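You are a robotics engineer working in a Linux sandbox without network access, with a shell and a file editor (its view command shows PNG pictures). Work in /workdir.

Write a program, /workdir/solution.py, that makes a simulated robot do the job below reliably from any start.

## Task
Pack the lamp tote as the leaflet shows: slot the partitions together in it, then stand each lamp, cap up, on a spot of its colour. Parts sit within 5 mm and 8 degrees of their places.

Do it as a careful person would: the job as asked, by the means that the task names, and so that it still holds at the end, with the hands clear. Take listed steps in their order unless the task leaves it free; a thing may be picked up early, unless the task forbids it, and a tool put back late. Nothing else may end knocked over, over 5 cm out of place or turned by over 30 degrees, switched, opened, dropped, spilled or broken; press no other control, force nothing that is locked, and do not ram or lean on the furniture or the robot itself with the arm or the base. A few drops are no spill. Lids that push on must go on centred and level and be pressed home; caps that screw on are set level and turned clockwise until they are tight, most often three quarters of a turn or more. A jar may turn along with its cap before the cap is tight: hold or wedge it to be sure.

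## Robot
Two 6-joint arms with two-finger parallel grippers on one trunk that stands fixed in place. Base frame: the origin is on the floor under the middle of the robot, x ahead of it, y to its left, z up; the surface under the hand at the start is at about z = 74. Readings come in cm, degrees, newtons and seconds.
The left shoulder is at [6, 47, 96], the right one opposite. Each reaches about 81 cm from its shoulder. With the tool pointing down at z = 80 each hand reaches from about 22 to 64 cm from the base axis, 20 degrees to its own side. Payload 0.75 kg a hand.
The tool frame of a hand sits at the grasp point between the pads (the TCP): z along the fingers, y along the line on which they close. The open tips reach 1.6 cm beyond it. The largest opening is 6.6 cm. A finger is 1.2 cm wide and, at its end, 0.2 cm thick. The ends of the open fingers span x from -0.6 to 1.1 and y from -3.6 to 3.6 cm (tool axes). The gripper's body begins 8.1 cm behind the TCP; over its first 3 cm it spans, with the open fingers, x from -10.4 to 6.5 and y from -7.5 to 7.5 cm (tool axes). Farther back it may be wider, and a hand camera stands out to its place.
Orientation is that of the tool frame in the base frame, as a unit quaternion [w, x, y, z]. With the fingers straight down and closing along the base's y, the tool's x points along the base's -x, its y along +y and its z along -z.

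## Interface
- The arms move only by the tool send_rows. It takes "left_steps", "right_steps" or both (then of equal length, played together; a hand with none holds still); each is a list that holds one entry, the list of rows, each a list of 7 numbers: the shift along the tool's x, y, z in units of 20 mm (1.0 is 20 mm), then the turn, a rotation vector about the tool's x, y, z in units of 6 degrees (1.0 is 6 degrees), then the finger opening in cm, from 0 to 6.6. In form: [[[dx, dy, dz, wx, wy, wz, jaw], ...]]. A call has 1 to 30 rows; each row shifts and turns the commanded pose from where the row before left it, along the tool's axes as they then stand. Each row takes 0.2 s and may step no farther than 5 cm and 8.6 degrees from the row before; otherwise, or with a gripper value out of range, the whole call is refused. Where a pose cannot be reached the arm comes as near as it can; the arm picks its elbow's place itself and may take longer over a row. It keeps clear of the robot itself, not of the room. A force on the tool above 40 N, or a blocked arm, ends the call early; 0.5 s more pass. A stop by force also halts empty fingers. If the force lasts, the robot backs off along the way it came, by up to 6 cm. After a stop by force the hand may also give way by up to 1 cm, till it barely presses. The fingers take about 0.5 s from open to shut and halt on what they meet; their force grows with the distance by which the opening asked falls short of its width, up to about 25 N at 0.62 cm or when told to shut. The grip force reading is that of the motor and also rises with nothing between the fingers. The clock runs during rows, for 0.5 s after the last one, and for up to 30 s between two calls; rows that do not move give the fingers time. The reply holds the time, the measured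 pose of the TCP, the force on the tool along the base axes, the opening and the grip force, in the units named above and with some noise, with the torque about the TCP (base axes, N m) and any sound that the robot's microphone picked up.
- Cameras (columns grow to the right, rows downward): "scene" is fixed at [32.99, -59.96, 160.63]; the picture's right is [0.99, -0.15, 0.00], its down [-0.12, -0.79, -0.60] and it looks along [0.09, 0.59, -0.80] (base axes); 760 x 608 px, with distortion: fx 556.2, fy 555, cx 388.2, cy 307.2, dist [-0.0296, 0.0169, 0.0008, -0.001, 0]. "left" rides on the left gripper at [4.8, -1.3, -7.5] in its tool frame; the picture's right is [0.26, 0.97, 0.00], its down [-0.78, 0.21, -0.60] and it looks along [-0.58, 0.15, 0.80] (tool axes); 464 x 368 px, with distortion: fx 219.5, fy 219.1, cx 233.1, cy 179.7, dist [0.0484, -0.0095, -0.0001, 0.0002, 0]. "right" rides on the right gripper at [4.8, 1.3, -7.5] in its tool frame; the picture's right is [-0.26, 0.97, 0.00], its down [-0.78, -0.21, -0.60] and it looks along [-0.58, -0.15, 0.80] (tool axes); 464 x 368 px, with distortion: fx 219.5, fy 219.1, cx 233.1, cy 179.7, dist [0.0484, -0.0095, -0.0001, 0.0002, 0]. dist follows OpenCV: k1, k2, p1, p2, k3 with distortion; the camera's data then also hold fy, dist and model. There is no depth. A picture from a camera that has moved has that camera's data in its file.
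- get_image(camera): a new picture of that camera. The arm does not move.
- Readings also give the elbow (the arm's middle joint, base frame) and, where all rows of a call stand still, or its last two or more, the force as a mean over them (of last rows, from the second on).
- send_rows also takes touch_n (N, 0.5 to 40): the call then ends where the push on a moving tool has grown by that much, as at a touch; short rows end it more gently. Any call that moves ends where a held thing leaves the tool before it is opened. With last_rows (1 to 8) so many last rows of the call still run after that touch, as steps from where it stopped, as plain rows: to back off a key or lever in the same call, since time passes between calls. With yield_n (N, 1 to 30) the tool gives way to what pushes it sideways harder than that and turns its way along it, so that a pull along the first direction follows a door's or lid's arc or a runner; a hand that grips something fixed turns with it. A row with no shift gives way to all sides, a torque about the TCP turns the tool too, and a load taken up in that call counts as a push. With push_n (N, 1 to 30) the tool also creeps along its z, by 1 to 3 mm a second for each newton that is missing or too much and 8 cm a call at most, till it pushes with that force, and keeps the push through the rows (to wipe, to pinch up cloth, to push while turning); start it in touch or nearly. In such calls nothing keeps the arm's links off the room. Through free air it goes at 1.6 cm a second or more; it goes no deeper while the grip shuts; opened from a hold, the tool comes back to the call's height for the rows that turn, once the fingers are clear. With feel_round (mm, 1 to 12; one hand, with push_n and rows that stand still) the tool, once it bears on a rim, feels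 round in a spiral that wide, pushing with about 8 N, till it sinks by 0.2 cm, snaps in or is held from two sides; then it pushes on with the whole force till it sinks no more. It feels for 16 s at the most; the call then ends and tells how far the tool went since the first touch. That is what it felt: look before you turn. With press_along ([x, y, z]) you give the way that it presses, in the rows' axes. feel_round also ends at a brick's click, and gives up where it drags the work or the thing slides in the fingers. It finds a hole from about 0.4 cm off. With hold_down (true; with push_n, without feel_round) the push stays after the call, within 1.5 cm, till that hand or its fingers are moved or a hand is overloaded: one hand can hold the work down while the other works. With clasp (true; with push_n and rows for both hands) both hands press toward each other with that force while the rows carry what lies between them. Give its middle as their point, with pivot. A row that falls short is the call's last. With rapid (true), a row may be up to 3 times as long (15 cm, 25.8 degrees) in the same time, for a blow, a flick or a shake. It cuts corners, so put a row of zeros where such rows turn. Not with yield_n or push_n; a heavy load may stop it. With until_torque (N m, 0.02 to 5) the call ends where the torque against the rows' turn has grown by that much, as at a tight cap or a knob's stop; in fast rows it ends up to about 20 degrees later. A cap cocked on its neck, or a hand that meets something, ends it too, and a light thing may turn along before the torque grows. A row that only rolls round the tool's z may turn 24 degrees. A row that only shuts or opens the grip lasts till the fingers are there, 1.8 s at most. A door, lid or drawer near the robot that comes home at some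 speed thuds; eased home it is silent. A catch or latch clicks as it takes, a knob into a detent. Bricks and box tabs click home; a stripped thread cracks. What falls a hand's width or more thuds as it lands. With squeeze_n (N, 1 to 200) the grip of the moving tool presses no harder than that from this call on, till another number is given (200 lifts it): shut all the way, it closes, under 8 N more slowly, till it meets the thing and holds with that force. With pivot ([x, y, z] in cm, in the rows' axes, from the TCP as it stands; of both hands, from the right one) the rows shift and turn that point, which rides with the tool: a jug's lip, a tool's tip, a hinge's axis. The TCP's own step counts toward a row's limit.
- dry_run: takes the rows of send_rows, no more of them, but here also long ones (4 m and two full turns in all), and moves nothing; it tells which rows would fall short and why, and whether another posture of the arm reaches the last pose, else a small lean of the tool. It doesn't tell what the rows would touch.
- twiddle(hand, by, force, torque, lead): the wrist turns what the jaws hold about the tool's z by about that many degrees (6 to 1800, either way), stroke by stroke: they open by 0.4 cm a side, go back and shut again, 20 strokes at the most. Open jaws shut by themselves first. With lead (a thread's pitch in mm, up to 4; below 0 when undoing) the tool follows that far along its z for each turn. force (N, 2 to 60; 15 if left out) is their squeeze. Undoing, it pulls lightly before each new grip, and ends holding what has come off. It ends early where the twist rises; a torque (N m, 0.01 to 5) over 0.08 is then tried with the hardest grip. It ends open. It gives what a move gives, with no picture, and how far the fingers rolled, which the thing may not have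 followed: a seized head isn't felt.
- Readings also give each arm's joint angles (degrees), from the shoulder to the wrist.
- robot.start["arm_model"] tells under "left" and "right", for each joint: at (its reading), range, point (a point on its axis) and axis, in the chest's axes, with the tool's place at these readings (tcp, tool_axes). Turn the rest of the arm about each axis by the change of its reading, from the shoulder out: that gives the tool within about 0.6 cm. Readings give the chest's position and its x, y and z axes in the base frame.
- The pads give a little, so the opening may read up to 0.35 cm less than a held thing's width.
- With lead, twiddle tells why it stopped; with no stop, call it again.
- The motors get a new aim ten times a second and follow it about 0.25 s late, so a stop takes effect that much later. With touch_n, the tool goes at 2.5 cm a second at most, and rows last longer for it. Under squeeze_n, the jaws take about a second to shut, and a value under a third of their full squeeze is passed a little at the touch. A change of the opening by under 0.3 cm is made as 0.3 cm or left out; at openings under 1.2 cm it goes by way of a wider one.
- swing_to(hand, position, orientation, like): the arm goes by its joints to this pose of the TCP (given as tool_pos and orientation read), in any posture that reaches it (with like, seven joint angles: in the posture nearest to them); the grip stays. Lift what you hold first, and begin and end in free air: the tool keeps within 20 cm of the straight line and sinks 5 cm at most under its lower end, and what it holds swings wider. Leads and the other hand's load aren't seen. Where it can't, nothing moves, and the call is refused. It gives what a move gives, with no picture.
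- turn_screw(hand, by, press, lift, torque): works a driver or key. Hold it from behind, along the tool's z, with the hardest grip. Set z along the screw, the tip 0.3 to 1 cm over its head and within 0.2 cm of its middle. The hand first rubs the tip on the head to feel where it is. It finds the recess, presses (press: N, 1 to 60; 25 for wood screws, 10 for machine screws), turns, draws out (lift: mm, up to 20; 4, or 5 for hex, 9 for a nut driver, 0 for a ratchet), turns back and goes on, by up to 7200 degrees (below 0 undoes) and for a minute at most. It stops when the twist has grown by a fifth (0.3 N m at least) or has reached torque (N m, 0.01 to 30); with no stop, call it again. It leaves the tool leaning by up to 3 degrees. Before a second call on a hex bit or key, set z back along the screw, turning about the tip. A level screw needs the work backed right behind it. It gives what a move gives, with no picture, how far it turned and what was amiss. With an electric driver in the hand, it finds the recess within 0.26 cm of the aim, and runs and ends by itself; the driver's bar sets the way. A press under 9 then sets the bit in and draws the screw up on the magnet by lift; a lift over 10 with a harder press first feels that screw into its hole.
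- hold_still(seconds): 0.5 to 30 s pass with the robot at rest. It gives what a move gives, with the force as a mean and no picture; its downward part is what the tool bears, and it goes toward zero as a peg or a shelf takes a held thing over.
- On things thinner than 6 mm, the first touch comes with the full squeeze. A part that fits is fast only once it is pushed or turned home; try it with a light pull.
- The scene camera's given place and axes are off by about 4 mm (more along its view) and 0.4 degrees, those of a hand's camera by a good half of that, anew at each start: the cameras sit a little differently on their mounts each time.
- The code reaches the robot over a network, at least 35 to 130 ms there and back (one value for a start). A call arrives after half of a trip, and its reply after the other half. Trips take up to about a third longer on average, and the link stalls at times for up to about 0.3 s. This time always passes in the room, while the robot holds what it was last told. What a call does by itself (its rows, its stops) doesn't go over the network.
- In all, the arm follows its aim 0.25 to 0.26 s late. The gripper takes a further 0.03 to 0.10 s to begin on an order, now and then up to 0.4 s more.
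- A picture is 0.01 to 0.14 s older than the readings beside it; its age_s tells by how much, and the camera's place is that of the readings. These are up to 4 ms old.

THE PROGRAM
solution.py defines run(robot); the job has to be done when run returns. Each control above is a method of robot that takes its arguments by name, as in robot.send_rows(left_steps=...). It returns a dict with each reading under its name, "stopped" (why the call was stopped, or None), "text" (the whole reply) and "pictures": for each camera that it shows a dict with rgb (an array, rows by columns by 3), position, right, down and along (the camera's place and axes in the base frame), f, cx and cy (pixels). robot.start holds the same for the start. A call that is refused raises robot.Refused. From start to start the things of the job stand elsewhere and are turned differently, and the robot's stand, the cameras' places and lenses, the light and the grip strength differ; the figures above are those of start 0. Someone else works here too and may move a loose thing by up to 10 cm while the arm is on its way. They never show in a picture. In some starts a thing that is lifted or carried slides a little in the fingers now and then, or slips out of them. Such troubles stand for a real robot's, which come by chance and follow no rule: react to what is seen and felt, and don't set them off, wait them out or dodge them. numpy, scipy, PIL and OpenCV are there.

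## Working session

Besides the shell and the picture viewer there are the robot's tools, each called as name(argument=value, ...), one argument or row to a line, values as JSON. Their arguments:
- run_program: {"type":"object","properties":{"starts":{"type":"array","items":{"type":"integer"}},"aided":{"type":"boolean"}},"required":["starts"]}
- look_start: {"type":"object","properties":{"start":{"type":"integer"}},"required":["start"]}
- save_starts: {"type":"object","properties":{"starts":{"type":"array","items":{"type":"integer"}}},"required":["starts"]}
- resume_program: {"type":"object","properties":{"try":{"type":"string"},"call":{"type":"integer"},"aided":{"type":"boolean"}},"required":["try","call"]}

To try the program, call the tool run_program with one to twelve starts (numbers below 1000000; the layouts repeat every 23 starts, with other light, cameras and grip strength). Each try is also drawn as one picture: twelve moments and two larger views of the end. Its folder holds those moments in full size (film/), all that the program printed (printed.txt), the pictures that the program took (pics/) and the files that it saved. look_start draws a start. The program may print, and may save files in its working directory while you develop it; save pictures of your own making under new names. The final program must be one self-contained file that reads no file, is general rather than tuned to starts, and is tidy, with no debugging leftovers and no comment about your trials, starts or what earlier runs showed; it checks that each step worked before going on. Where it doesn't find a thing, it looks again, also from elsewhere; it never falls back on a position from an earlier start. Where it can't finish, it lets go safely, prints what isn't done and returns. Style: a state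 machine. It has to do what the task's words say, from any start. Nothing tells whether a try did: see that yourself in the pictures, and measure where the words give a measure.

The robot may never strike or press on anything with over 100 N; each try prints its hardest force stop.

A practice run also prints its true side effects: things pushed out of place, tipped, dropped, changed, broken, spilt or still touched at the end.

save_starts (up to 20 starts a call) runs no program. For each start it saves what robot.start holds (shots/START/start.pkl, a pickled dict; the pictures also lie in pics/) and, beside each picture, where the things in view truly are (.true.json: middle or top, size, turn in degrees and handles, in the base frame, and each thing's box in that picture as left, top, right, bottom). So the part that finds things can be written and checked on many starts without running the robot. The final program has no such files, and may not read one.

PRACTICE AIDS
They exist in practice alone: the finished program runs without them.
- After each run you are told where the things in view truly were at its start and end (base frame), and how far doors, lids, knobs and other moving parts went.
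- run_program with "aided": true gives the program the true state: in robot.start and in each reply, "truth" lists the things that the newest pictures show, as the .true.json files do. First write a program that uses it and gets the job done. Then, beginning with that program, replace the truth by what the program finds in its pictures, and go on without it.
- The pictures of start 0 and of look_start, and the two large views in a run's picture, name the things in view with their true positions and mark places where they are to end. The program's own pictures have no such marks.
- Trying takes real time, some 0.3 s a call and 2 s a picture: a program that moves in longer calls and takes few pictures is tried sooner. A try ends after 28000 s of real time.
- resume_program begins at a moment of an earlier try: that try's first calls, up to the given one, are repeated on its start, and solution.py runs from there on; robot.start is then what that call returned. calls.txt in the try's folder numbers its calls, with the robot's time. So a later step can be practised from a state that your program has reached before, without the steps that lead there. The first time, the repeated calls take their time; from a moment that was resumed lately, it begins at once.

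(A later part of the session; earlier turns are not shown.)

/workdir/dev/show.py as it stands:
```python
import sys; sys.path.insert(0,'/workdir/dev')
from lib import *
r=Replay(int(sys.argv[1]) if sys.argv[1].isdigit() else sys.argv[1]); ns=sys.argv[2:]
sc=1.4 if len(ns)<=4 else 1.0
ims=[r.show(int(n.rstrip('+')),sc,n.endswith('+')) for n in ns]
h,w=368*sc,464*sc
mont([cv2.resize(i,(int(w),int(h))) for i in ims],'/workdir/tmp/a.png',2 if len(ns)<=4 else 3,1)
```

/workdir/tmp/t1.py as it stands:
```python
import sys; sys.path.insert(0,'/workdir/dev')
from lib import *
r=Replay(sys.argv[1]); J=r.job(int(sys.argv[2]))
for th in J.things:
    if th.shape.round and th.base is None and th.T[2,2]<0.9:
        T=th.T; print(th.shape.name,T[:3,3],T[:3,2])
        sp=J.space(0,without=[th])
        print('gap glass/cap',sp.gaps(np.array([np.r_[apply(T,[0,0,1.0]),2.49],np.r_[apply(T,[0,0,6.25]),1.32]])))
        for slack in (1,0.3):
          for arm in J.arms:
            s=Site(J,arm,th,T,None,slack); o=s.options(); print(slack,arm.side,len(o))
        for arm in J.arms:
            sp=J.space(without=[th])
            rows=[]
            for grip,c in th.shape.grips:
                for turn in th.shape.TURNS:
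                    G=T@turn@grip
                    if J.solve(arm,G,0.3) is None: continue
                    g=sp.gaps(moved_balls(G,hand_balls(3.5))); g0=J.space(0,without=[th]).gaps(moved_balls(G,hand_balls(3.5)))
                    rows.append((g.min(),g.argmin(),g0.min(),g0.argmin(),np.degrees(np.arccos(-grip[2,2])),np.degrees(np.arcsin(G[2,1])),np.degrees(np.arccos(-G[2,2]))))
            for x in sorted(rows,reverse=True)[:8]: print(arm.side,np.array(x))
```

```bash
cd /workdir && python dev/show.py 039_start3103 119 120 122 123; cp tmp/a.png tmp/b.png; python dev/show.py 039_start3100 143 144 ; python -c "
import cv2,numpy as np
cv2.imwrite('tmp/a.png',np.vstack([cv2.imread('tmp/b.png'),cv2.imread('tmp/a.png')]))"; python tmp/t1.py 039_start3103 119 | head -12;  python tmp/t1.py 039_start3100 143 | head -12; sed -n 343,352p runs/039_start3103/log.txt | cut -c1-150
```

```text
red lamp [33.973 37.786 76.677] [ 0.457 -0.872 -0.172]
gap glass/cap [2.417 0.624]
1 left 0
1 right 0
0.3 left 0
0.3 right 0
left [ -0.048   1.      0.177  27.    105.    -41.272  41.302]
left [ -0.072   3.     -0.072   3.    120.     26.604  32.219]
left [ -0.072   2.     -0.072   2.    105.    -26.604  26.865]
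left [ -0.077   1.     -0.077   1.    105.     26.604  26.865]
left [ -0.08    0.     -0.08    0.    120.    -26.604  32.219]
left [ -0.137   1.      0.306   0.    120.    -41.272  43.966]
yellow lamp [36.292 13.36  76.747] [ 0.971 -0.126 -0.202]
gap glass/cap [0.081 0.204]
1 left 0
1 right 0
0.3 left 0
0.3 right 0
left [-0.241  0.    -0.181  3.    90.    41.128 43.473]
left [ -0.25    3.     -0.19    0.     90.    -41.128  43.473]
left [ -0.273   3.     -0.273   3.    105.     41.128  41.13 ]
left [ -0.274   0.     -0.274   0.    105.    -41.128  41.13 ]
left [-0.322  2.    -0.322  2.    90.     2.755 11.974]
left [ -0.337   3.     -0.109   0.     75.    -41.128  49.553]
   v127 confirms ['white ', 'red la'] missing []
   settle 0.16 -> 0.16 in 0
   settle 0.15 -> 0.15 in 0
SWEEP t=934 call=395 cpu=96
SEARCH t=943 call=397 cpu=96
   v128 left tote None 0/0
   v128 confirms ['green ', 'blue l'] missing ['red lamp']
   v129 left tote None 0/0
   v130 left tote None 0/0
   v131 left tote None 28/29
```

View /workdir/tmp/a.png

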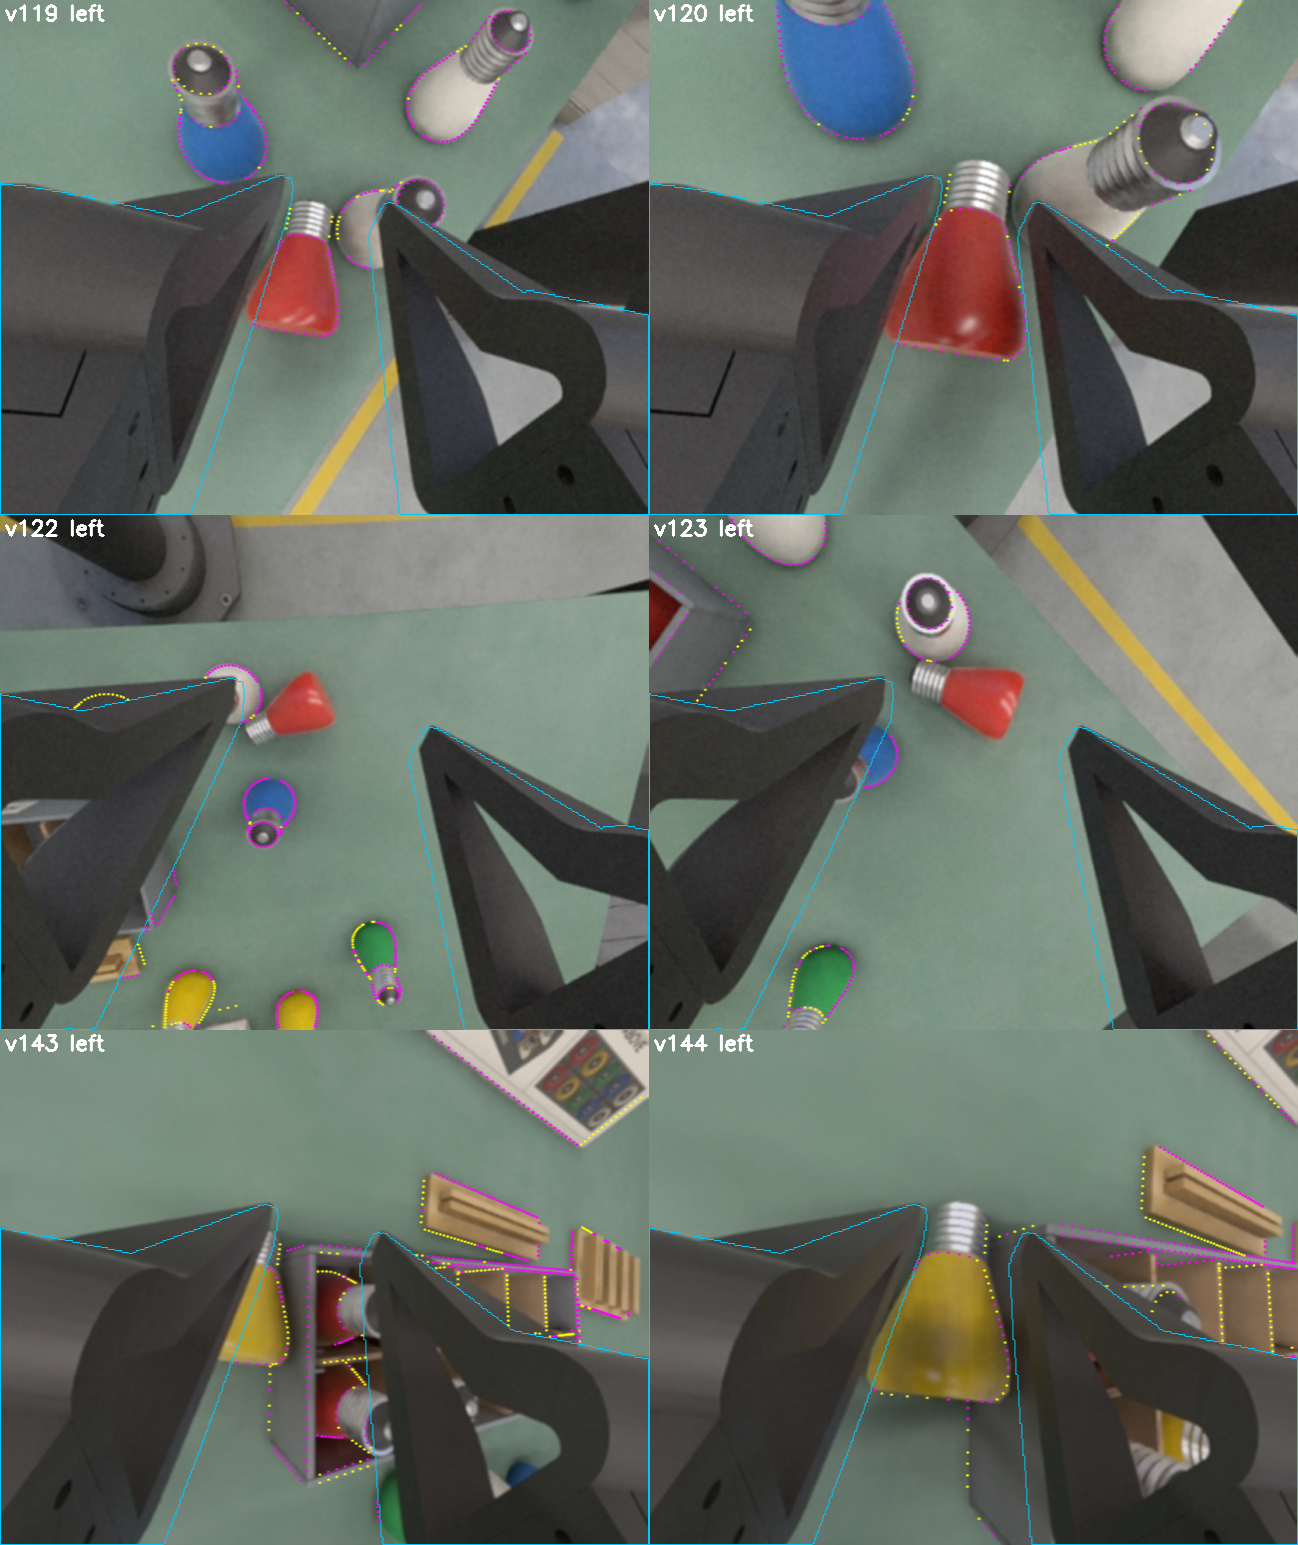

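```bash
cd /workdir && for s in 3102 3104; do n=$(grep -n "did not get hold" runs/039_start$s/log.txt | head -1 | cut -d: -f1); sed -n "$((n-36)),$((n+40))p" runs/039_start$s/log.txt | grep -vE "tote (True|None)|confirms" | cut -c1-170; echo =====; done
```

```text
   settle 0.21 -> 0.11 in 1
   settle 0.06 -> 0.06 in 0
   grip left (0, 24) width 2.46 force 21.3
   v[128] load True 57/58 slid [ 0.59 -0.41 -0.36 -0.06 -0.04 -0.13] w 2.46 est-true [0.44 0.16 0.08] dyaw 0.0 tilt 0.5/0
CARRY t=856 call=379 cpu=86
INSERT t=856 call=379 cpu=86 left x 0.1 z 6.1 tilt 30 flip 0 lean 0 cost 0.40
>>> Trouble in insert: the left arm was stopped: TEST DROP
RECOVER t=860 call=380 cpu=86
SEARCH t=866 call=384 cpu=86
   v[130, 131, 132] add_lamp yellow lamp 2 False est-true [0.09 5.54 0.34] dyaw 0.0 tilt 0.1/146
   v[135, 136, 137] add_lamp yellow lamp 3 True est-true [-0.18 -3.94  3.88] dyaw 0.0 tilt 61.5/146
CHOOSE t=917 call=403 cpu=98
FETCH t=917 call=403 cpu=98 yellow lamp [51.91 -8.35 79.94] right x 0.0 z 6.2 tilt 20 flip 0 lean 0 cost 0.31 goal [-5.7   2.85]
   packed sh 0.25/0.5 sh 0.16/0.5 sh 0.10/0.5 sh 0.15/8.6 lo 0.09/0.9 re 0.18/0.1 re 0.21/0.1 ye 5.19/61.5
   packed sh 0.24/0.7 sh 0.16/0.6 sh 0.10/0.5 sh 0.17/8.4 lo 0.08/0.9 re 0.22/0.1 re 0.21/0.1 ye 5.19/61.5
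   settle 0.21 -> 0.12 in 1
   settle 0.05 -> 0.05 in 0
   grip right (0, 24) width 0.0 force 16.4
   grip right (3.5,) width 3.5 force 0.1
>>> Trouble in fetch: the fingers did not get hold of the yellow lamp
RECOVER t=950 call=414 cpu=100
SEARCH t=956 call=418 cpu=100
   v[141, 142, 143] add_lamp yellow lamp 1 True est-true [-0.21 -3.69  3.91] dyaw 0.0 tilt 57.0/146
CHOOSE t=983 call=427 cpu=106
FETCH t=983 call=427 cpu=107 yellow lamp [52.01 -8.3  79.71] right x 0.0 z 6.2 tilt 10 flip 0 lean 0 cost 0.65 goal None
   packed sh 0.19/1.6 sh 0.17/0.6 sh 0.10/0.5 sh 0.13/8.4 lo 0.09/0.9 re 0.22/0.1 re 0.21/0.1 ye 5.04/57.0
   packed sh 0.21/1.3 sh 0.18/0.7 sh 0.10/0.5 sh 0.13/8.3 lo 0.08/0.9 re 0.22/0.1 re 0.22/0.1 ye 5.04/57.0
   settle 0.17 -> 0.17 in 0
   settle 0.06 -> 0.06 in 0
   grip right (0, 24) width 0.0 force 14.8
   grip right (4.2,) width 4.14 force 0.1
>>> Trouble in fetch: the fingers did not get hold of the yellow lamp
RECOVER t=1006 call=436 cpu=108
SEARCH t=1012 call=440 cpu=108
   v[147, 148, 149] add_lamp yellow lamp 1 True est-true [-0.11 -4.03  3.52] dyaw 0.0 tilt 68.7/146
CHOOSE t=1042 call=449 cpu=115
FETCH t=1042 call=449 cpu=115 yellow lamp [51.86 -8.21 80.02] right x 0.0 z 6.2 tilt 20 flip 0 lean 0 cost 1.13 goal None
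   packed sh 0.26/0.7 sh 0.19/0.8 sh 0.10/0.5 sh 0.12/8.2 lo 0.09/0.9 re 0.24/0.1 re 0.20/0.1 ye 5.03/68.7
   packed sh 0.14/0.8 sh 0.17/0.9 sh 0.10/0.5 sh 0.17/7.9 lo 0.10/0.8 re 0.26/0.1 re 0.21/0.1 ye 5.03/68.7
   settle 0.18 -> 0.18 in 0
   settle 0.06 -> 0.06 in 0
   grip right (0, 24) width 0.0 force 16.7
=====
   packed sh 0.06/0.2 sh 0.09/0.6 sh 0.15/0.4 sh 0.12/0.4 lo 0.11/0.6 re 0.22/0.1 re 0.14/0.1
CHOOSE t=802 call=351 cpu=87
FETCH t=802 call=351 cpu=88 yellow lamp [35.98  2.15 74.01] left x 0.0 z 6.2 tilt 20 flip 0 lean 0 cost 0.01 goal [-5.7   2.85]
   settle 0.18 -> 0.18 in 0
   settle 0.06 -> 0.06 in 0
   grip left (0, 24) width 2.45 force 21.5
   v[125] load True 60/61 slid [-0.08 -0.25  0.03 -0.    0.01 -0.15] w 2.45 est-true [0.04 0.49 0.23] dyaw 0.0 tilt 0.6/0
CARRY t=826 call=361 cpu=89
INSERT t=826 call=361 cpu=89 left x 0.1 z 6.1 tilt 20 flip 0 lean 0 cost 0.57
>>> Trouble in insert: the left arm was stopped: TEST DROP
RECOVER t=829 call=362 cpu=89
SEARCH t=835 call=366 cpu=89
   v[127, 128, 129] add_lamp yellow lamp 2 True est-true [ 0.32  0.42 -0.  ] dyaw 0.0 tilt 49.2/50
CHOOSE t=862 call=375 cpu=94
FETCH t=862 call=375 cpu=96 yellow lamp [45.22 -1.98 75.98] left x 0.0 z 6.2 tilt 30 flip 0 lean 0 cost 7.98 goal [-5.7  -2.85]
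   packed sh 0.06/0.2 sh 0.09/0.6 sh 0.15/0.4 sh 0.47/14.6 lo 0.11/0.5 re 0.20/0.2 re 0.14/0.1 ye 1.04/49.2
   packed sh 0.06/0.2 sh 0.09/0.6 sh 0.15/0.4 sh 0.47/14.6 lo 0.11/0.5 re 0.19/0.2 re 0.14/0.1 ye 1.02/49.2
   settle 0.17 -> 0.17 in 0
   settle 0.04 -> 0.04 in 0
   grip left (0, 24) width 3.04 force 21.6
   grip left (4.2,) width 4.24 force 0.1
>>> Trouble in fetch: the fingers did not get hold of the yellow lamp
RECOVER t=892 call=384 cpu=97
SEARCH t=899 call=388 cpu=97
   v[135, 136, 137] add_lamp yellow lamp 3 True est-true [ 0.35  0.44 -0.01] dyaw 0.0 tilt 49.7/50
CHOOSE t=941 call=402 cpu=104
FETCH t=941 call=402 cpu=105 yellow lamp [45.44 -1.99 76.  ] left x 0.0 z 6.2 tilt 30 flip 1 lean 0 cost 9.76 goal None
   packed sh 0.24/0.3 sh 0.20/0.4 sh 0.50/12.0 sh 0.48/15.9 lo 0.16/0.5 re 0.19/0.2 re 0.15/0.2 ye 0.93/49.7
   packed sh 0.34/0.5 sh 0.26/0.3 sh 0.50/12.0 sh 0.49/16.0 lo 0.17/0.5 re 0.20/0.2 re 0.08/0.2 ye 0.92/49.7
   settle 0.13 -> 0.13 in 0
   settle 0.15 -> 0.15 in 0
   grip left (0, 24) width 3.06 force 21.8
   grip left (4.2,) width 4.16 force 0.4
>>> Trouble in fetch: the fingers did not get hold of the yellow lamp
RECOVER t=974 call=412 cpu=106
SEARCH t=981 call=416 cpu=106
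   v[141, 142, 143] add_lamp yellow lamp 1 True est-true [ 0.28  0.47 -0.03] dyaw 0.0 tilt 50.4/50
CHOOSE t=1018 call=427 cpu=110
FETCH t=1018 call=427 cpu=111 yellow lamp [45.64 -2.1  76.02] left x 0.0 z 6.2 tilt 30 flip 1 lean 0 cost 7.99 goal None
   packed sh 0.31/0.5 sh 0.26/0.4 sh 0.51/12.3 sh 0.45/15.9 lo 0.09/0.5 re 0.20/0.2 re 0.08/0.2 ye 1.05/50.4
   packed sh 0.30/0.5 sh 0.22/0.3 sh 0.51/12.3 sh 0.45/15.9 lo 0.09/0.5 re 0.20/0.2 re 0.08/0.2 ye 1.03/50.4
=====
```

```bash
cd /workdir && n=$(grep -n "short partition is not seen" runs/039_start3103/log.txt | head -1 | cut -d: -f1); sed -n "$((n-8)),$((n+42))p" runs/039_start3103/log.txt | cut -c1-170; echo ....; grep -n "tote is not seen" -B6 -A5 runs/039_start3103/log.txt | cut -c1-170
```

```text
   v34 left tote True 255/269 [ 0.03  0.01 -0.19 -0.    0.01 -0.01] jumps 0 est-true [ 0.22 -0.34  0.  ] dyaw -0.1 tilt 0.0/0
   packed lo 0.21/0.7
CHOOSE t=216 call=86 cpu=16
FETCH t=216 call=86 cpu=20 short partition [ 58.75 -25.85  74.8 ] right x -4.8 z 3.5 tilt 30 flip 1 lean 0 cost 0.20 goal [-8.55  0.  ]
   v35 right tote None 7/15
   v35 confirms ['wide h'] missing []
   v36 right tote None 4/6
   v36 confirms [] missing []
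>>> Trouble in fetch: the short partition is not seen in its place
RECOVER t=235 call=92 cpu=21
SEARCH t=242 call=96 cpu=21
   v37 right tote None 305/368
   v37 confirms ['red la', 'green ', 'wide h', 'yellow', 'yellow', 'narrow'] missing []
CHOOSE t=246 call=98 cpu=22
FETCH t=246 call=98 cpu=26 short partition [ 58.74 -25.87  74.8 ] right x -4.8 z 3.5 tilt 30 flip 1 lean 0 cost 0.20 goal [-8.55  0.  ]
   v38 right tote None 10/15
   v38 confirms ['wide h'] missing []
   v39 right tote None 2/6
   v39 confirms [] missing []
>>> Trouble in fetch: the short partition is not seen in its place
RECOVER t=260 call=103 cpu=28
SEARCH t=268 call=107 cpu=28
   v40 right tote None 300/366
   v40 confirms ['red la', 'green ', 'blue l', 'wide h', 'yellow', 'yellow', 'narrow'] missing []
CHOOSE t=272 call=109 cpu=29
FETCH t=272 call=109 cpu=34 short partition [ 58.74 -25.85  74.8 ] right x -4.8 z 3.5 tilt 30 flip 1 lean 0 cost 0.30 goal [-8.55  0.  ]
   v41 right tote None 11/15
   v41 confirms [] missing []
>>> Trouble in fetch: the short partition is not seen in its place
RECOVER t=283 call=112 cpu=35
SEARCH t=290 call=116 cpu=35
   v42 right tote None 229/285
   v42 confirms ['green ', 'blue l', 'wide h', 'yellow', 'yellow', 'narrow'] missing []
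CHOOSE t=294 call=118 cpu=36
FETCH t=294 call=118 cpu=40 short partition [ 58.72 -25.86  74.8 ] right x -4.2 z 3.5 tilt 40 flip 1 lean 0 cost 0.60 goal [-8.55  0.  ]
   v43 right tote None 4/4
   v43 confirms ['wide h'] missing []
   v44 right tote None 0/0
   v44 confirms ['wide h'] missing []
   settle 0.19 -> 0.19 in 0
   settle 0.27 -> 0.27 in 0
   grip right (0, 200) width 0.18 force 33.4
CARRY t=316 call=126 cpu=42
HAND_OVER t=316 call=126 cpu=43
   v[45, 46] load True 85/88 slid [-0.21 -0.19 -0.33 -0.01 -0.05  0.  ] w 0.18 est-true [ 0.03 -0.17 -0.01] dyaw -0.1 tilt 15.1/14
   settle 0.41 -> 0.09 in 1
   settle 0.08 -> 0.08 in 0
   grip left (0, 200) width 0.18 force 33.1
   grip right (2.2,) width 2.18 force 0.0
   v[47, 48] load True 79/85 slid [-0.61  0.97 -0.73 -0.02 -0.03 -0.03] w 0.18 est-true [-0.05 -0.13  0.17] dyaw -0.1 tilt 15.8/14
CARRY t=356 call=141 cpu=43
....
446-   grip left (0, 24) width 2.55 force 19.2
447-   v[160] load True 64/66 slid [ 0.41  0.28 -0.22 -0.03 -0.03  0.07] w 2.55 est-true [ 0.28 -0.44 -0.07] dyaw 0.0 tilt 0.7/0
448-CARRY t=1244 call=509 cpu=146
449-INSERT t=1244 call=509 cpu=146 left x -0.2 z 6.1 tilt 30 flip 0 lean 0 cost 0.84
450-   v161 right tote False 84/125
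451-   v162 left tote None 37/37
452:>>> Trouble in insert: the tote is not seen in its place
453-RECOVER t=1259 call=514 cpu=147
454-SEARCH t=1266 call=518 cpu=147
455-   v163 right tote True 134/146 [-0.02 -0.01 -0.1  -0.04  0.    0.01] jumps 0 est-true [ 0.14 -0.3   0.  ] dyaw -0.5 tilt 0.0/0
456-   v163 confirms ['blue l', 'narrow'] missing []
457-CARRY t=1270 call=520 cpu=148
458-INSERT t=1270 call=520 cpu=148 left x -0.2 z 6.1 tilt 30 flip 0 lean 0 cost 1.06
459-   v164 right tote False 135/226
460-   v165 left tote None 38/38
461:>>> Trouble in insert: the tote is not seen in its place
462-RECOVER t=1278 call=524 cpu=149
463-SEARCH t=1285 call=528 cpu=149
464-   v166 right tote True 112/154 [-0.01  0.   -0.33  0.05  0.03 -0.  ] jumps 0 est-true [ 0.13 -0.3   0.  ] dyaw -0.5 tilt 0.0/0
465-   v166 confirms ['green ', 'blue l', 'white ', 'narrow', 'yellow'] missing []
466-CARRY t=1290 call=530 cpu=150
```

```bash
cd /workdir && python dev/show.py 039_start3103 35 36 41 161 164 44
```

```text
(no output)
```

View /workdir/tmp/a.png

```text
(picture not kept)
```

```bash
cd /workdir && cat src/c_view.py
```

```text
# ---------------------------------------------------------------- pictures

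COLOURS = ['red', 'yellow', 'green', 'blue', 'white']
MAT_RGB = np.array([93.0, 116.0, 99.0])
# Weights on red, green and blue for the contrasts that outlines are looked for in.
BRIGHT = np.array([1.0, 1.0, 1.0]) / 3
NOT_MAT = np.array([1.0, -2.0, 1.0])
BROWN = np.array([1.0, -0.3, -0.7])
PAINT = np.array([[0.6, -0.5, -0.1], [0.4, 0.2, -0.6], [-0.7, 0.9, -0.2], [-0.4, -0.3, 0.7],
                  [0.9, -1.0, 0.7]])
# A finger as two convex pieces: tool x, distance from the pad, tool z.
FINGER = [np.array([[0.55, 0, 1.6], [-0.55, 0, 1.6], [0.55, 0.22, 1.6], [-0.55, 0.22, 1.6],
                    [1.5, 0.4, -3.9], [2.0, 2.4, -5.7], [-2.9, 0.5, -5.8], [-2.9, 2.4, -5.8]]),
          np.array([[x, y, z] for y in (0.4, 2.4) for x, z in
                    ((1.4, -3.7), (2.5, -4.4), (2.95, -5.1), (2.9, -5.8), (2.0, -6.9), (-2.0, -6.9))])]


def ramp(x, a, b):
    return np.clip((x - a) / (b - a), 0, 1)


class View:
    """A picture, balanced on the green mat, with its lens and the camera's pose T."""

    def __init__(self, picture, gain=None):
        self.K = np.array([[picture['f'], 0, picture['cx']],
                           [0, picture.get('fy', picture['f']), picture['cy']], [0, 0, 1.0]])
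        self.dist = np.array(picture.get('dist', np.zeros(5)), float)
        u, _, v = np.linalg.svd(np.array([picture['right'], picture['down'], picture['along']]).T)
        self.T = pose(u @ v, picture['position'])
        rgb = cv2.GaussianBlur(np.asarray(picture['rgb'], np.float32)[..., :3], (0, 0), 0.7)
        self.size = np.array(rgb.shape[1::-1])
        log = np.log(rgb + 4)
        green = log[..., 1] - (log[..., 0] + log[..., 2]) / 2
        mat = (green > 0.11) & (green < 0.33) & (abs(log[..., 0] - log[..., 2]) < 0.3) & (rgb[..., 1] > 55)
        if mat.mean() > 0.04:
            gain = MAT_RGB / np.median(rgb[mat], axis=0)
        self.gain = np.ones(3) if gain is None else gain
        self.rgb = rgb * self.gain.astype(np.float32)
        self.blocked = np.zeros(rgb.shape[:2], np.uint8)
        self.doubt = spread(0.5, 0.5)
        self._kinds = None

    def project(self, P):
        """Pixels of world points; points behind or far beside the lens fall outside the picture."""
        c = (np.asarray(P, float) - self.T[:3, 3]) @ self.T[:3, :3]
        z = np.maximum(c[..., 2], 1e-3)
        x, y = c[..., 0] / z, c[..., 1] / z
        r = np.minimum(x * x + y * y, 2.5)
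        k1, k2, p1, p2, k3 = self.dist[:5]
        g = 1 + r * (k1 + r * (k2 + r * k3))
        uv = np.stack([self.K[0, 0] * (x * g + p2 * r) + self.K[0, 2],
                       self.K[1, 1] * (y * g + p1 * r) + self.K[1, 2]], -1)
        near = r < 2.5
        uv[..., 0] += near * self.K[0, 0] * 2 * x * (p1 * y + p2 * x)
        uv[..., 1] += near * self.K[1, 1] * 2 * y * (p1 * y + p2 * x)
        return np.clip(uv, -2e4, 2e4)

    def lookup(self, image, uv):
        """The image's values at these pixels and whether each is in the picture and unblocked."""
        ij = np.rint(uv).astype(int)
        inside = (ij >= 2).all(-1) & (ij < self.size - 2).all(-1)
        i, j = np.clip(ij[..., 0], 0, self.size[0] - 1), np.clip(ij[..., 1], 0, self.size[1] - 1)
        return image[j, i], inside & (self.blocked[j, i] == 0)

    def sees(self, P):
        return self.lookup(self.blocked, self.project(P))[1]

    def block(self, corners, margin):
        """Mask out the picture of a convex body."""
        pairs = np.array(list(itertools.combinations(range(len(corners)), 2)))
        t = np.linspace(0, 1, 6)[:, None, None]
        P = (corners[pairs[:, 0]] * t + corners[pairs[:, 1]] * (1 - t)).reshape(-1, 3)
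        P = P[(P - self.T[:3, 3]) @ self.T[:3, 2] > 0.5]
        if len(P) > 2:
            hull = cv2.convexHull(np.rint(self.project(P)).astype(np.int32))
            cv2.fillConvexPoly(self.blocked, hull, 1)
            cv2.polylines(self.blocked, [hull], True, 1, 2 * margin)

    def block_balls(self, balls):
        local = (balls[:, :3] - self.T[:3, 3]) @ self.T[:3, :3]
        for c, uv, r in zip(local, self.project(balls[:, :3]), balls[:, 3]):
            if c[2] > 0.5 * np.linalg.norm(c) and c[2] > r:
                size = self.K[0, 0] * r * np.linalg.norm(c) / c[2] ** 2
                cv2.circle(self.blocked, tuple(np.rint(uv).astype(int).tolist()), int(size) + 2, 1, -1)

    def block_fingers(self, tool, jaw, margin):
        for side in (-1, 1):
            for piece in FINGER:
                self.block(apply(tool, (piece + [0, jaw / 2, 0]) * [1, side, 1]), margin)

    def kind(self, name):
        """How surely each pixel shows a paint colour, the mat, card or plain grey (0 to 1)."""
        if self._kinds is None:
            rgb = cv2.GaussianBlur(self.rgb, (0, 0), 0.7)
            log = np.log(rgb + 4)
            u, v = log[..., 0] - log[..., 1], log[..., 2] - log[..., 1]
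            top, green = rgb.max(-1), -(u + v) / 2
            lit = ramp(top, 22, 36)
            plain = ramp(green, 0.14, 0.08) * ramp(abs(u - v), 0.42, 0.3)
            self._kinds = {
                'red': ramp(u, 0.5, 0.75) * ramp(u + v, 0.1, 0.35) * lit,
                'yellow': ramp(-v - 2 * u, 0.2, 0.5) * ramp(u, -0.15, -0.03) * ramp(v, -0.6, -0.8) * lit,
                'green': ramp(u, -0.4, -0.6) * ramp(v, -0.2, -0.4) * lit,
                'blue': ramp(v - u, 0.45, 0.7) * ramp(v, 0.12, 0.28) * lit,
                'white': plain * ramp(top, 70, 105),
                'plain': plain,
                'mat': ramp(green, 0.08, 0.14) * ramp(green, 0.5, 0.36) * ramp(u, -0.03, -0.1)
                * ramp(v, 0.12, 0.02) * lit,
                'card': ramp(u - v, 0.3, 0.48) * ramp(u, 0.04, 0.13) * ramp(u + v, 0.25, 0.05)
                * ramp(-v - 2 * u, 0.65, 0.4) * lit}
        return self._kinds[name]


def propose(view, marks, places, count, apart):
    """The places (x, y, yaw) at which a body's marks best show their kinds, with their scores."""
    c, s = np.cos(places[:, 2:]), np.sin(places[:, 2:])
    total, seen = np.zeros(len(places)), np.zeros(len(places))
    for kind, M in marks:
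        P = np.stack([places[:, :1] + c * M[:, 0] - s * M[:, 1], places[:, 1:2] + s * M[:, 0] + c * M[:, 1],
                      np.broadcast_to(TABLE_Z + M[:, 2], (len(places), len(M)))], -1).astype(np.float32)
        value, ok = view.lookup(view.kind(kind), view.project(P))
        total += (value * ok).sum(1)
        seen += ok.sum(1)
    score = total / (seen + 0.3 * sum(len(M) for _, M in marks))
    found = []
    while len(found) < count and score.max() > 0:
        k = score.argmax()
        found.append((flat_pose(*places[k]), score[k]))
        score[(np.linalg.norm(places[:, :2] - places[k, :2], axis=1) < apart)
              & (abs(wrap(places[:, 2] - places[k, 2])) < 0.5)] = 0
    return found


# ---------------------------------------------------------------- fitting outlines

class Outline:
    """Sample points of a body's edges, in its own frame.

    Each has a tangent, a direction toward the side on which its contrast is higher, that
    contrast, and how far off (in pixels) such an edge is expected to be read.
    """

    def __init__(self):
        self.rows = []

    def points(self, P, tangent, inward, contrast, noise=0.5):
        P = np.atleast_2d(P)
        parts = [np.broadcast_to(x, P.shape) for x in (P, tangent, inward, contrast)]
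        self.rows.append(np.hstack(parts + [np.full((len(P), 1), noise)]))

    def line(self, a, b, inward, contrast, noise=0.5, step=0.5):
        a, b = np.array(a, float), np.array(b, float)
        n = max(1, int(np.linalg.norm(b - a) / step))
        self.points(a + (b - a) * ((np.arange(n) + 0.5) / n)[:, None], unit(b - a), inward, contrast, noise)

    def table(self):
        return np.vstack(self.rows) if self.rows else np.zeros((0, 13))


def box(T, low, high):
    return T, np.array(low, float), np.array(high, float)


def hidden(eye, P, boxes):
    """Which points one of the boxes hides from the eye."""
    out = np.zeros(len(P), bool)
    for T, low, high in boxes:
        Ti = inv(T)
        e = apply(Ti, eye)
        d = apply(Ti, P) - e
        d[abs(d) < 1e-9] = 1e-9
        a, b = (low + 0.02 - e) / d, (high - 0.02 - e) / d
        enter, leave = np.minimum(a, b).max(1), np.maximum(a, b).min(1)
        out |= (enter < leave) & (leave > 0) & (enter < 1)
    return out


class Probe:
    """A body's outline laid over a view, with the edge strength along each sample's normal."""

    STEP = 0.5

    def __init__(self, view, shape, T, boxes, reach):
        eye = view.T[:3, 3]
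        S = shape.outline(apply(inv(T), eye)).table()
        P = apply(T, S[:, :3])
        keep = view.sees(P) & ~hidden(eye, P, list(boxes) + (shape.boxes(T) if shape.hides_itself else []))
        S, P = S[keep], P[keep]
        uv = view.project(P)
        along = unit(view.project(P + 0.02 * S[:, 3:6] @ T[:3, :3].T) - uv)
        normal = along[:, ::-1] * [1, -1]
        inward = view.project(P + 0.02 * S[:, 6:9] @ T[:3, :3].T) - uv
        normal *= np.where((normal * inward).sum(1) < 0, -1, 1)[:, None]
        gradient = np.stack([((view.project(P + 0.01 * e) - uv) * normal).sum(1) / 0.01 for e in np.eye(3)], 1)
        self.J = np.hstack([np.cross(P - T[:3, 3], gradient), gradient])
        self.noise, self.n = S[:, 12], len(S)
        self.s = np.arange(-reach - 1, reach + 1.01, self.STEP)
        self.strength = np.zeros((self.n, len(self.s)))
        if self.n:
            offsets = np.r_[self.s[0] - self.STEP, self.s, self.s[-1] + self.STEP]
            Q = (uv[:, None] + normal[:, None] * offsets[:, None])
            profile = sum(cv2.remap(view.rgb, (Q + t * along[:, None]).astype(np.float32), None,
                                    cv2.INTER_LINEAR, borderMode=cv2.BORDER_REPLICATE)
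                          for t in (-1.2, 0, 1.2)) / 3
            value = (profile * S[:, None, 9:12]).sum(-1)
            level = profile[:, 1:-1].mean(-1) + 25
            self.strength = (value[:, 2:] - value[:, :-2]) / level * view.lookup(view.blocked, Q[:, 1:-1])[1]

    def scores(self, twists, blur):
        """Mean edge evidence with the body moved by each twist."""
        evidence = ramp(self.strength, 0.015, 0.06).astype(np.float32)
        evidence = cv2.GaussianBlur(evidence, (0, 1), blur / self.STEP, sigmaY=0.01)
        k = np.rint((twists @ self.J.T - self.s[0]) / self.STEP).astype(int)
        ok = (k >= 0) & (k < len(self.s))
        return (evidence[np.arange(self.n), np.clip(k, 0, len(self.s) - 1)] * ok).mean(1)

    def matches(self, width):
        """Offset of the likeliest edge on each normal, and how clear it is (0 to 1)."""
        D = self.strength
        peak = (D[:, 1:-1] >= D[:, :-2]) & (D[:, 1:-1] > D[:, 2:]) & (D[:, 1:-1] > 0.018)
        merit = peak * np.minimum(D[:, 1:-1], 0.1) * np.exp(-0.5 * (self.s[1:-1] / width) ** 2)
        k, i = merit.argmax(1) + 1, np.arange(self.n)
        a, b, c = D[i, k - 1], D[i, k], D[i, k + 1]
        fine = np.clip(0.5 * (a - c) / np.minimum(a - 2 * b + c, -1e-9), -0.5, 0.5)
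        return self.s[k] + fine * self.STEP, (merit.max(1) > 0) * ramp(b, 0.01, 0.05)


class Fit:
    """The pose T of a body that best lays its outline on the edges in some views.

    cov is the doubt of the first guess as a twist.  With private set, each camera may also be off
    by its view's doubt.  share is the part of the outline in sight that found its edge.
    """

    CORRELATED = 8.0

    def __init__(self, views, shape, guess, cov, boxes, private=False):
        self.views, self.shape, self.boxes, self.guess = views, shape, boxes, guess
        self.cov = cov + 1e-10 * np.eye(6)
        self.x = np.zeros(6 + 6 * len(views))
        self.prior = np.zeros((len(self.x), len(self.x)))
        self.prior[:6, :6] = np.linalg.inv(self.cov)
        for k, view in enumerate(views):
            doubt = seen_from(view.T, view.doubt, guess[:3, 3]) * private
            self.prior[6 + 6 * k:12 + 6 * k, 6 + 6 * k:12 + 6 * k] = np.linalg.inv(doubt + 1e-12 * np.eye(6))
        self.search()
        for width in (2.5, 1.8, 1.3, 1.1):
            self.refine(width)
        self.T = twisted(guess, self.x[:6])

    def good(self, share=0.5, hits=25):
        return self.share >= share and self.hits >= hits

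    def seen_pose(self, k):
        return twisted(self.guess, self.x[:6] + self.x[6 + 6 * k:12 + 6 * k])

    def probes(self, reach):
        return [Probe(v, self.shape, self.seen_pose(k), self.boxes, reach) for k, v in enumerate(self.views)]

    def search(self):
        """Narrow a cloud of twists drawn from the doubt down to the best supported one."""
        probes = [p for p in self.probes(14) if p.n]
        if not probes:
            return
        total = sum(p.n for p in probes)
        pixels = max(np.sqrt(np.median(((p.J @ self.cov) * p.J).sum(1))) for p in probes)
        rng = np.random.default_rng(0)
        root = np.linalg.cholesky(self.cov)
        cloud = np.vstack([np.zeros(6), rng.normal(size=(900, 6)) * 1.3])
        for scale in (0.45, 0.25, 0.14, 0.08):
            blur = float(np.clip(pixels * scale, 0.6, 3.0))
            score = sum(p.scores(cloud @ root.T, blur) * p.n for p in probes) / total
            best = cloud[np.argsort(0.003 * (cloud ** 2).sum(1) - score)[:25]]
            cloud = np.vstack([best, np.repeat(best, 16, 0) + rng.normal(size=(400, 6)) * scale])
        self.x[:6] = root @ best[0]

    def refine(self, width):
        probes = self.probes(2.5 * width)
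        J, found, clear, noise = np.zeros((0, len(self.x))), [], [], []
        for k, probe in enumerate(probes):
            rows = np.zeros((probe.n, len(self.x)))
            rows[:, :6] = rows[:, 6 + 6 * k:12 + 6 * k] = probe.J
            offset, weight = probe.matches(width)
            J, found = np.vstack([J, rows]), np.r_[found, offset]
            clear, noise = np.r_[clear, weight], np.r_[noise, probe.noise]
        step = np.zeros(len(self.x))
        for _ in range(5):
            miss = found - J @ step
            weight = clear / (1 + (miss / (0.5 * width)) ** 2) ** 2 / noise ** 2 / self.CORRELATED
            data = J.T @ (J * weight[:, None])
            step = np.linalg.solve(data + self.prior, J.T @ (weight * found) - self.prior @ self.x)
        self.x = self.x + step
        hits = (clear > 0.2) & (abs(found - J @ step) < np.maximum(1.0, 0.08 * np.linalg.norm(J[:, 3:6], axis=1)))
        self.hits, self.seen = int(hits.sum()), len(hits)
        self.share = self.hits / max(self.seen, 1)
        self.merit = self.hits * self.share ** 2
        self.info = data[:6, :6]
        self.pull = J[:, :6].T @ (weight * (found - J @ step))
        self.doubt = np.linalg.inv(data + self.prior)[:6, :6]
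```

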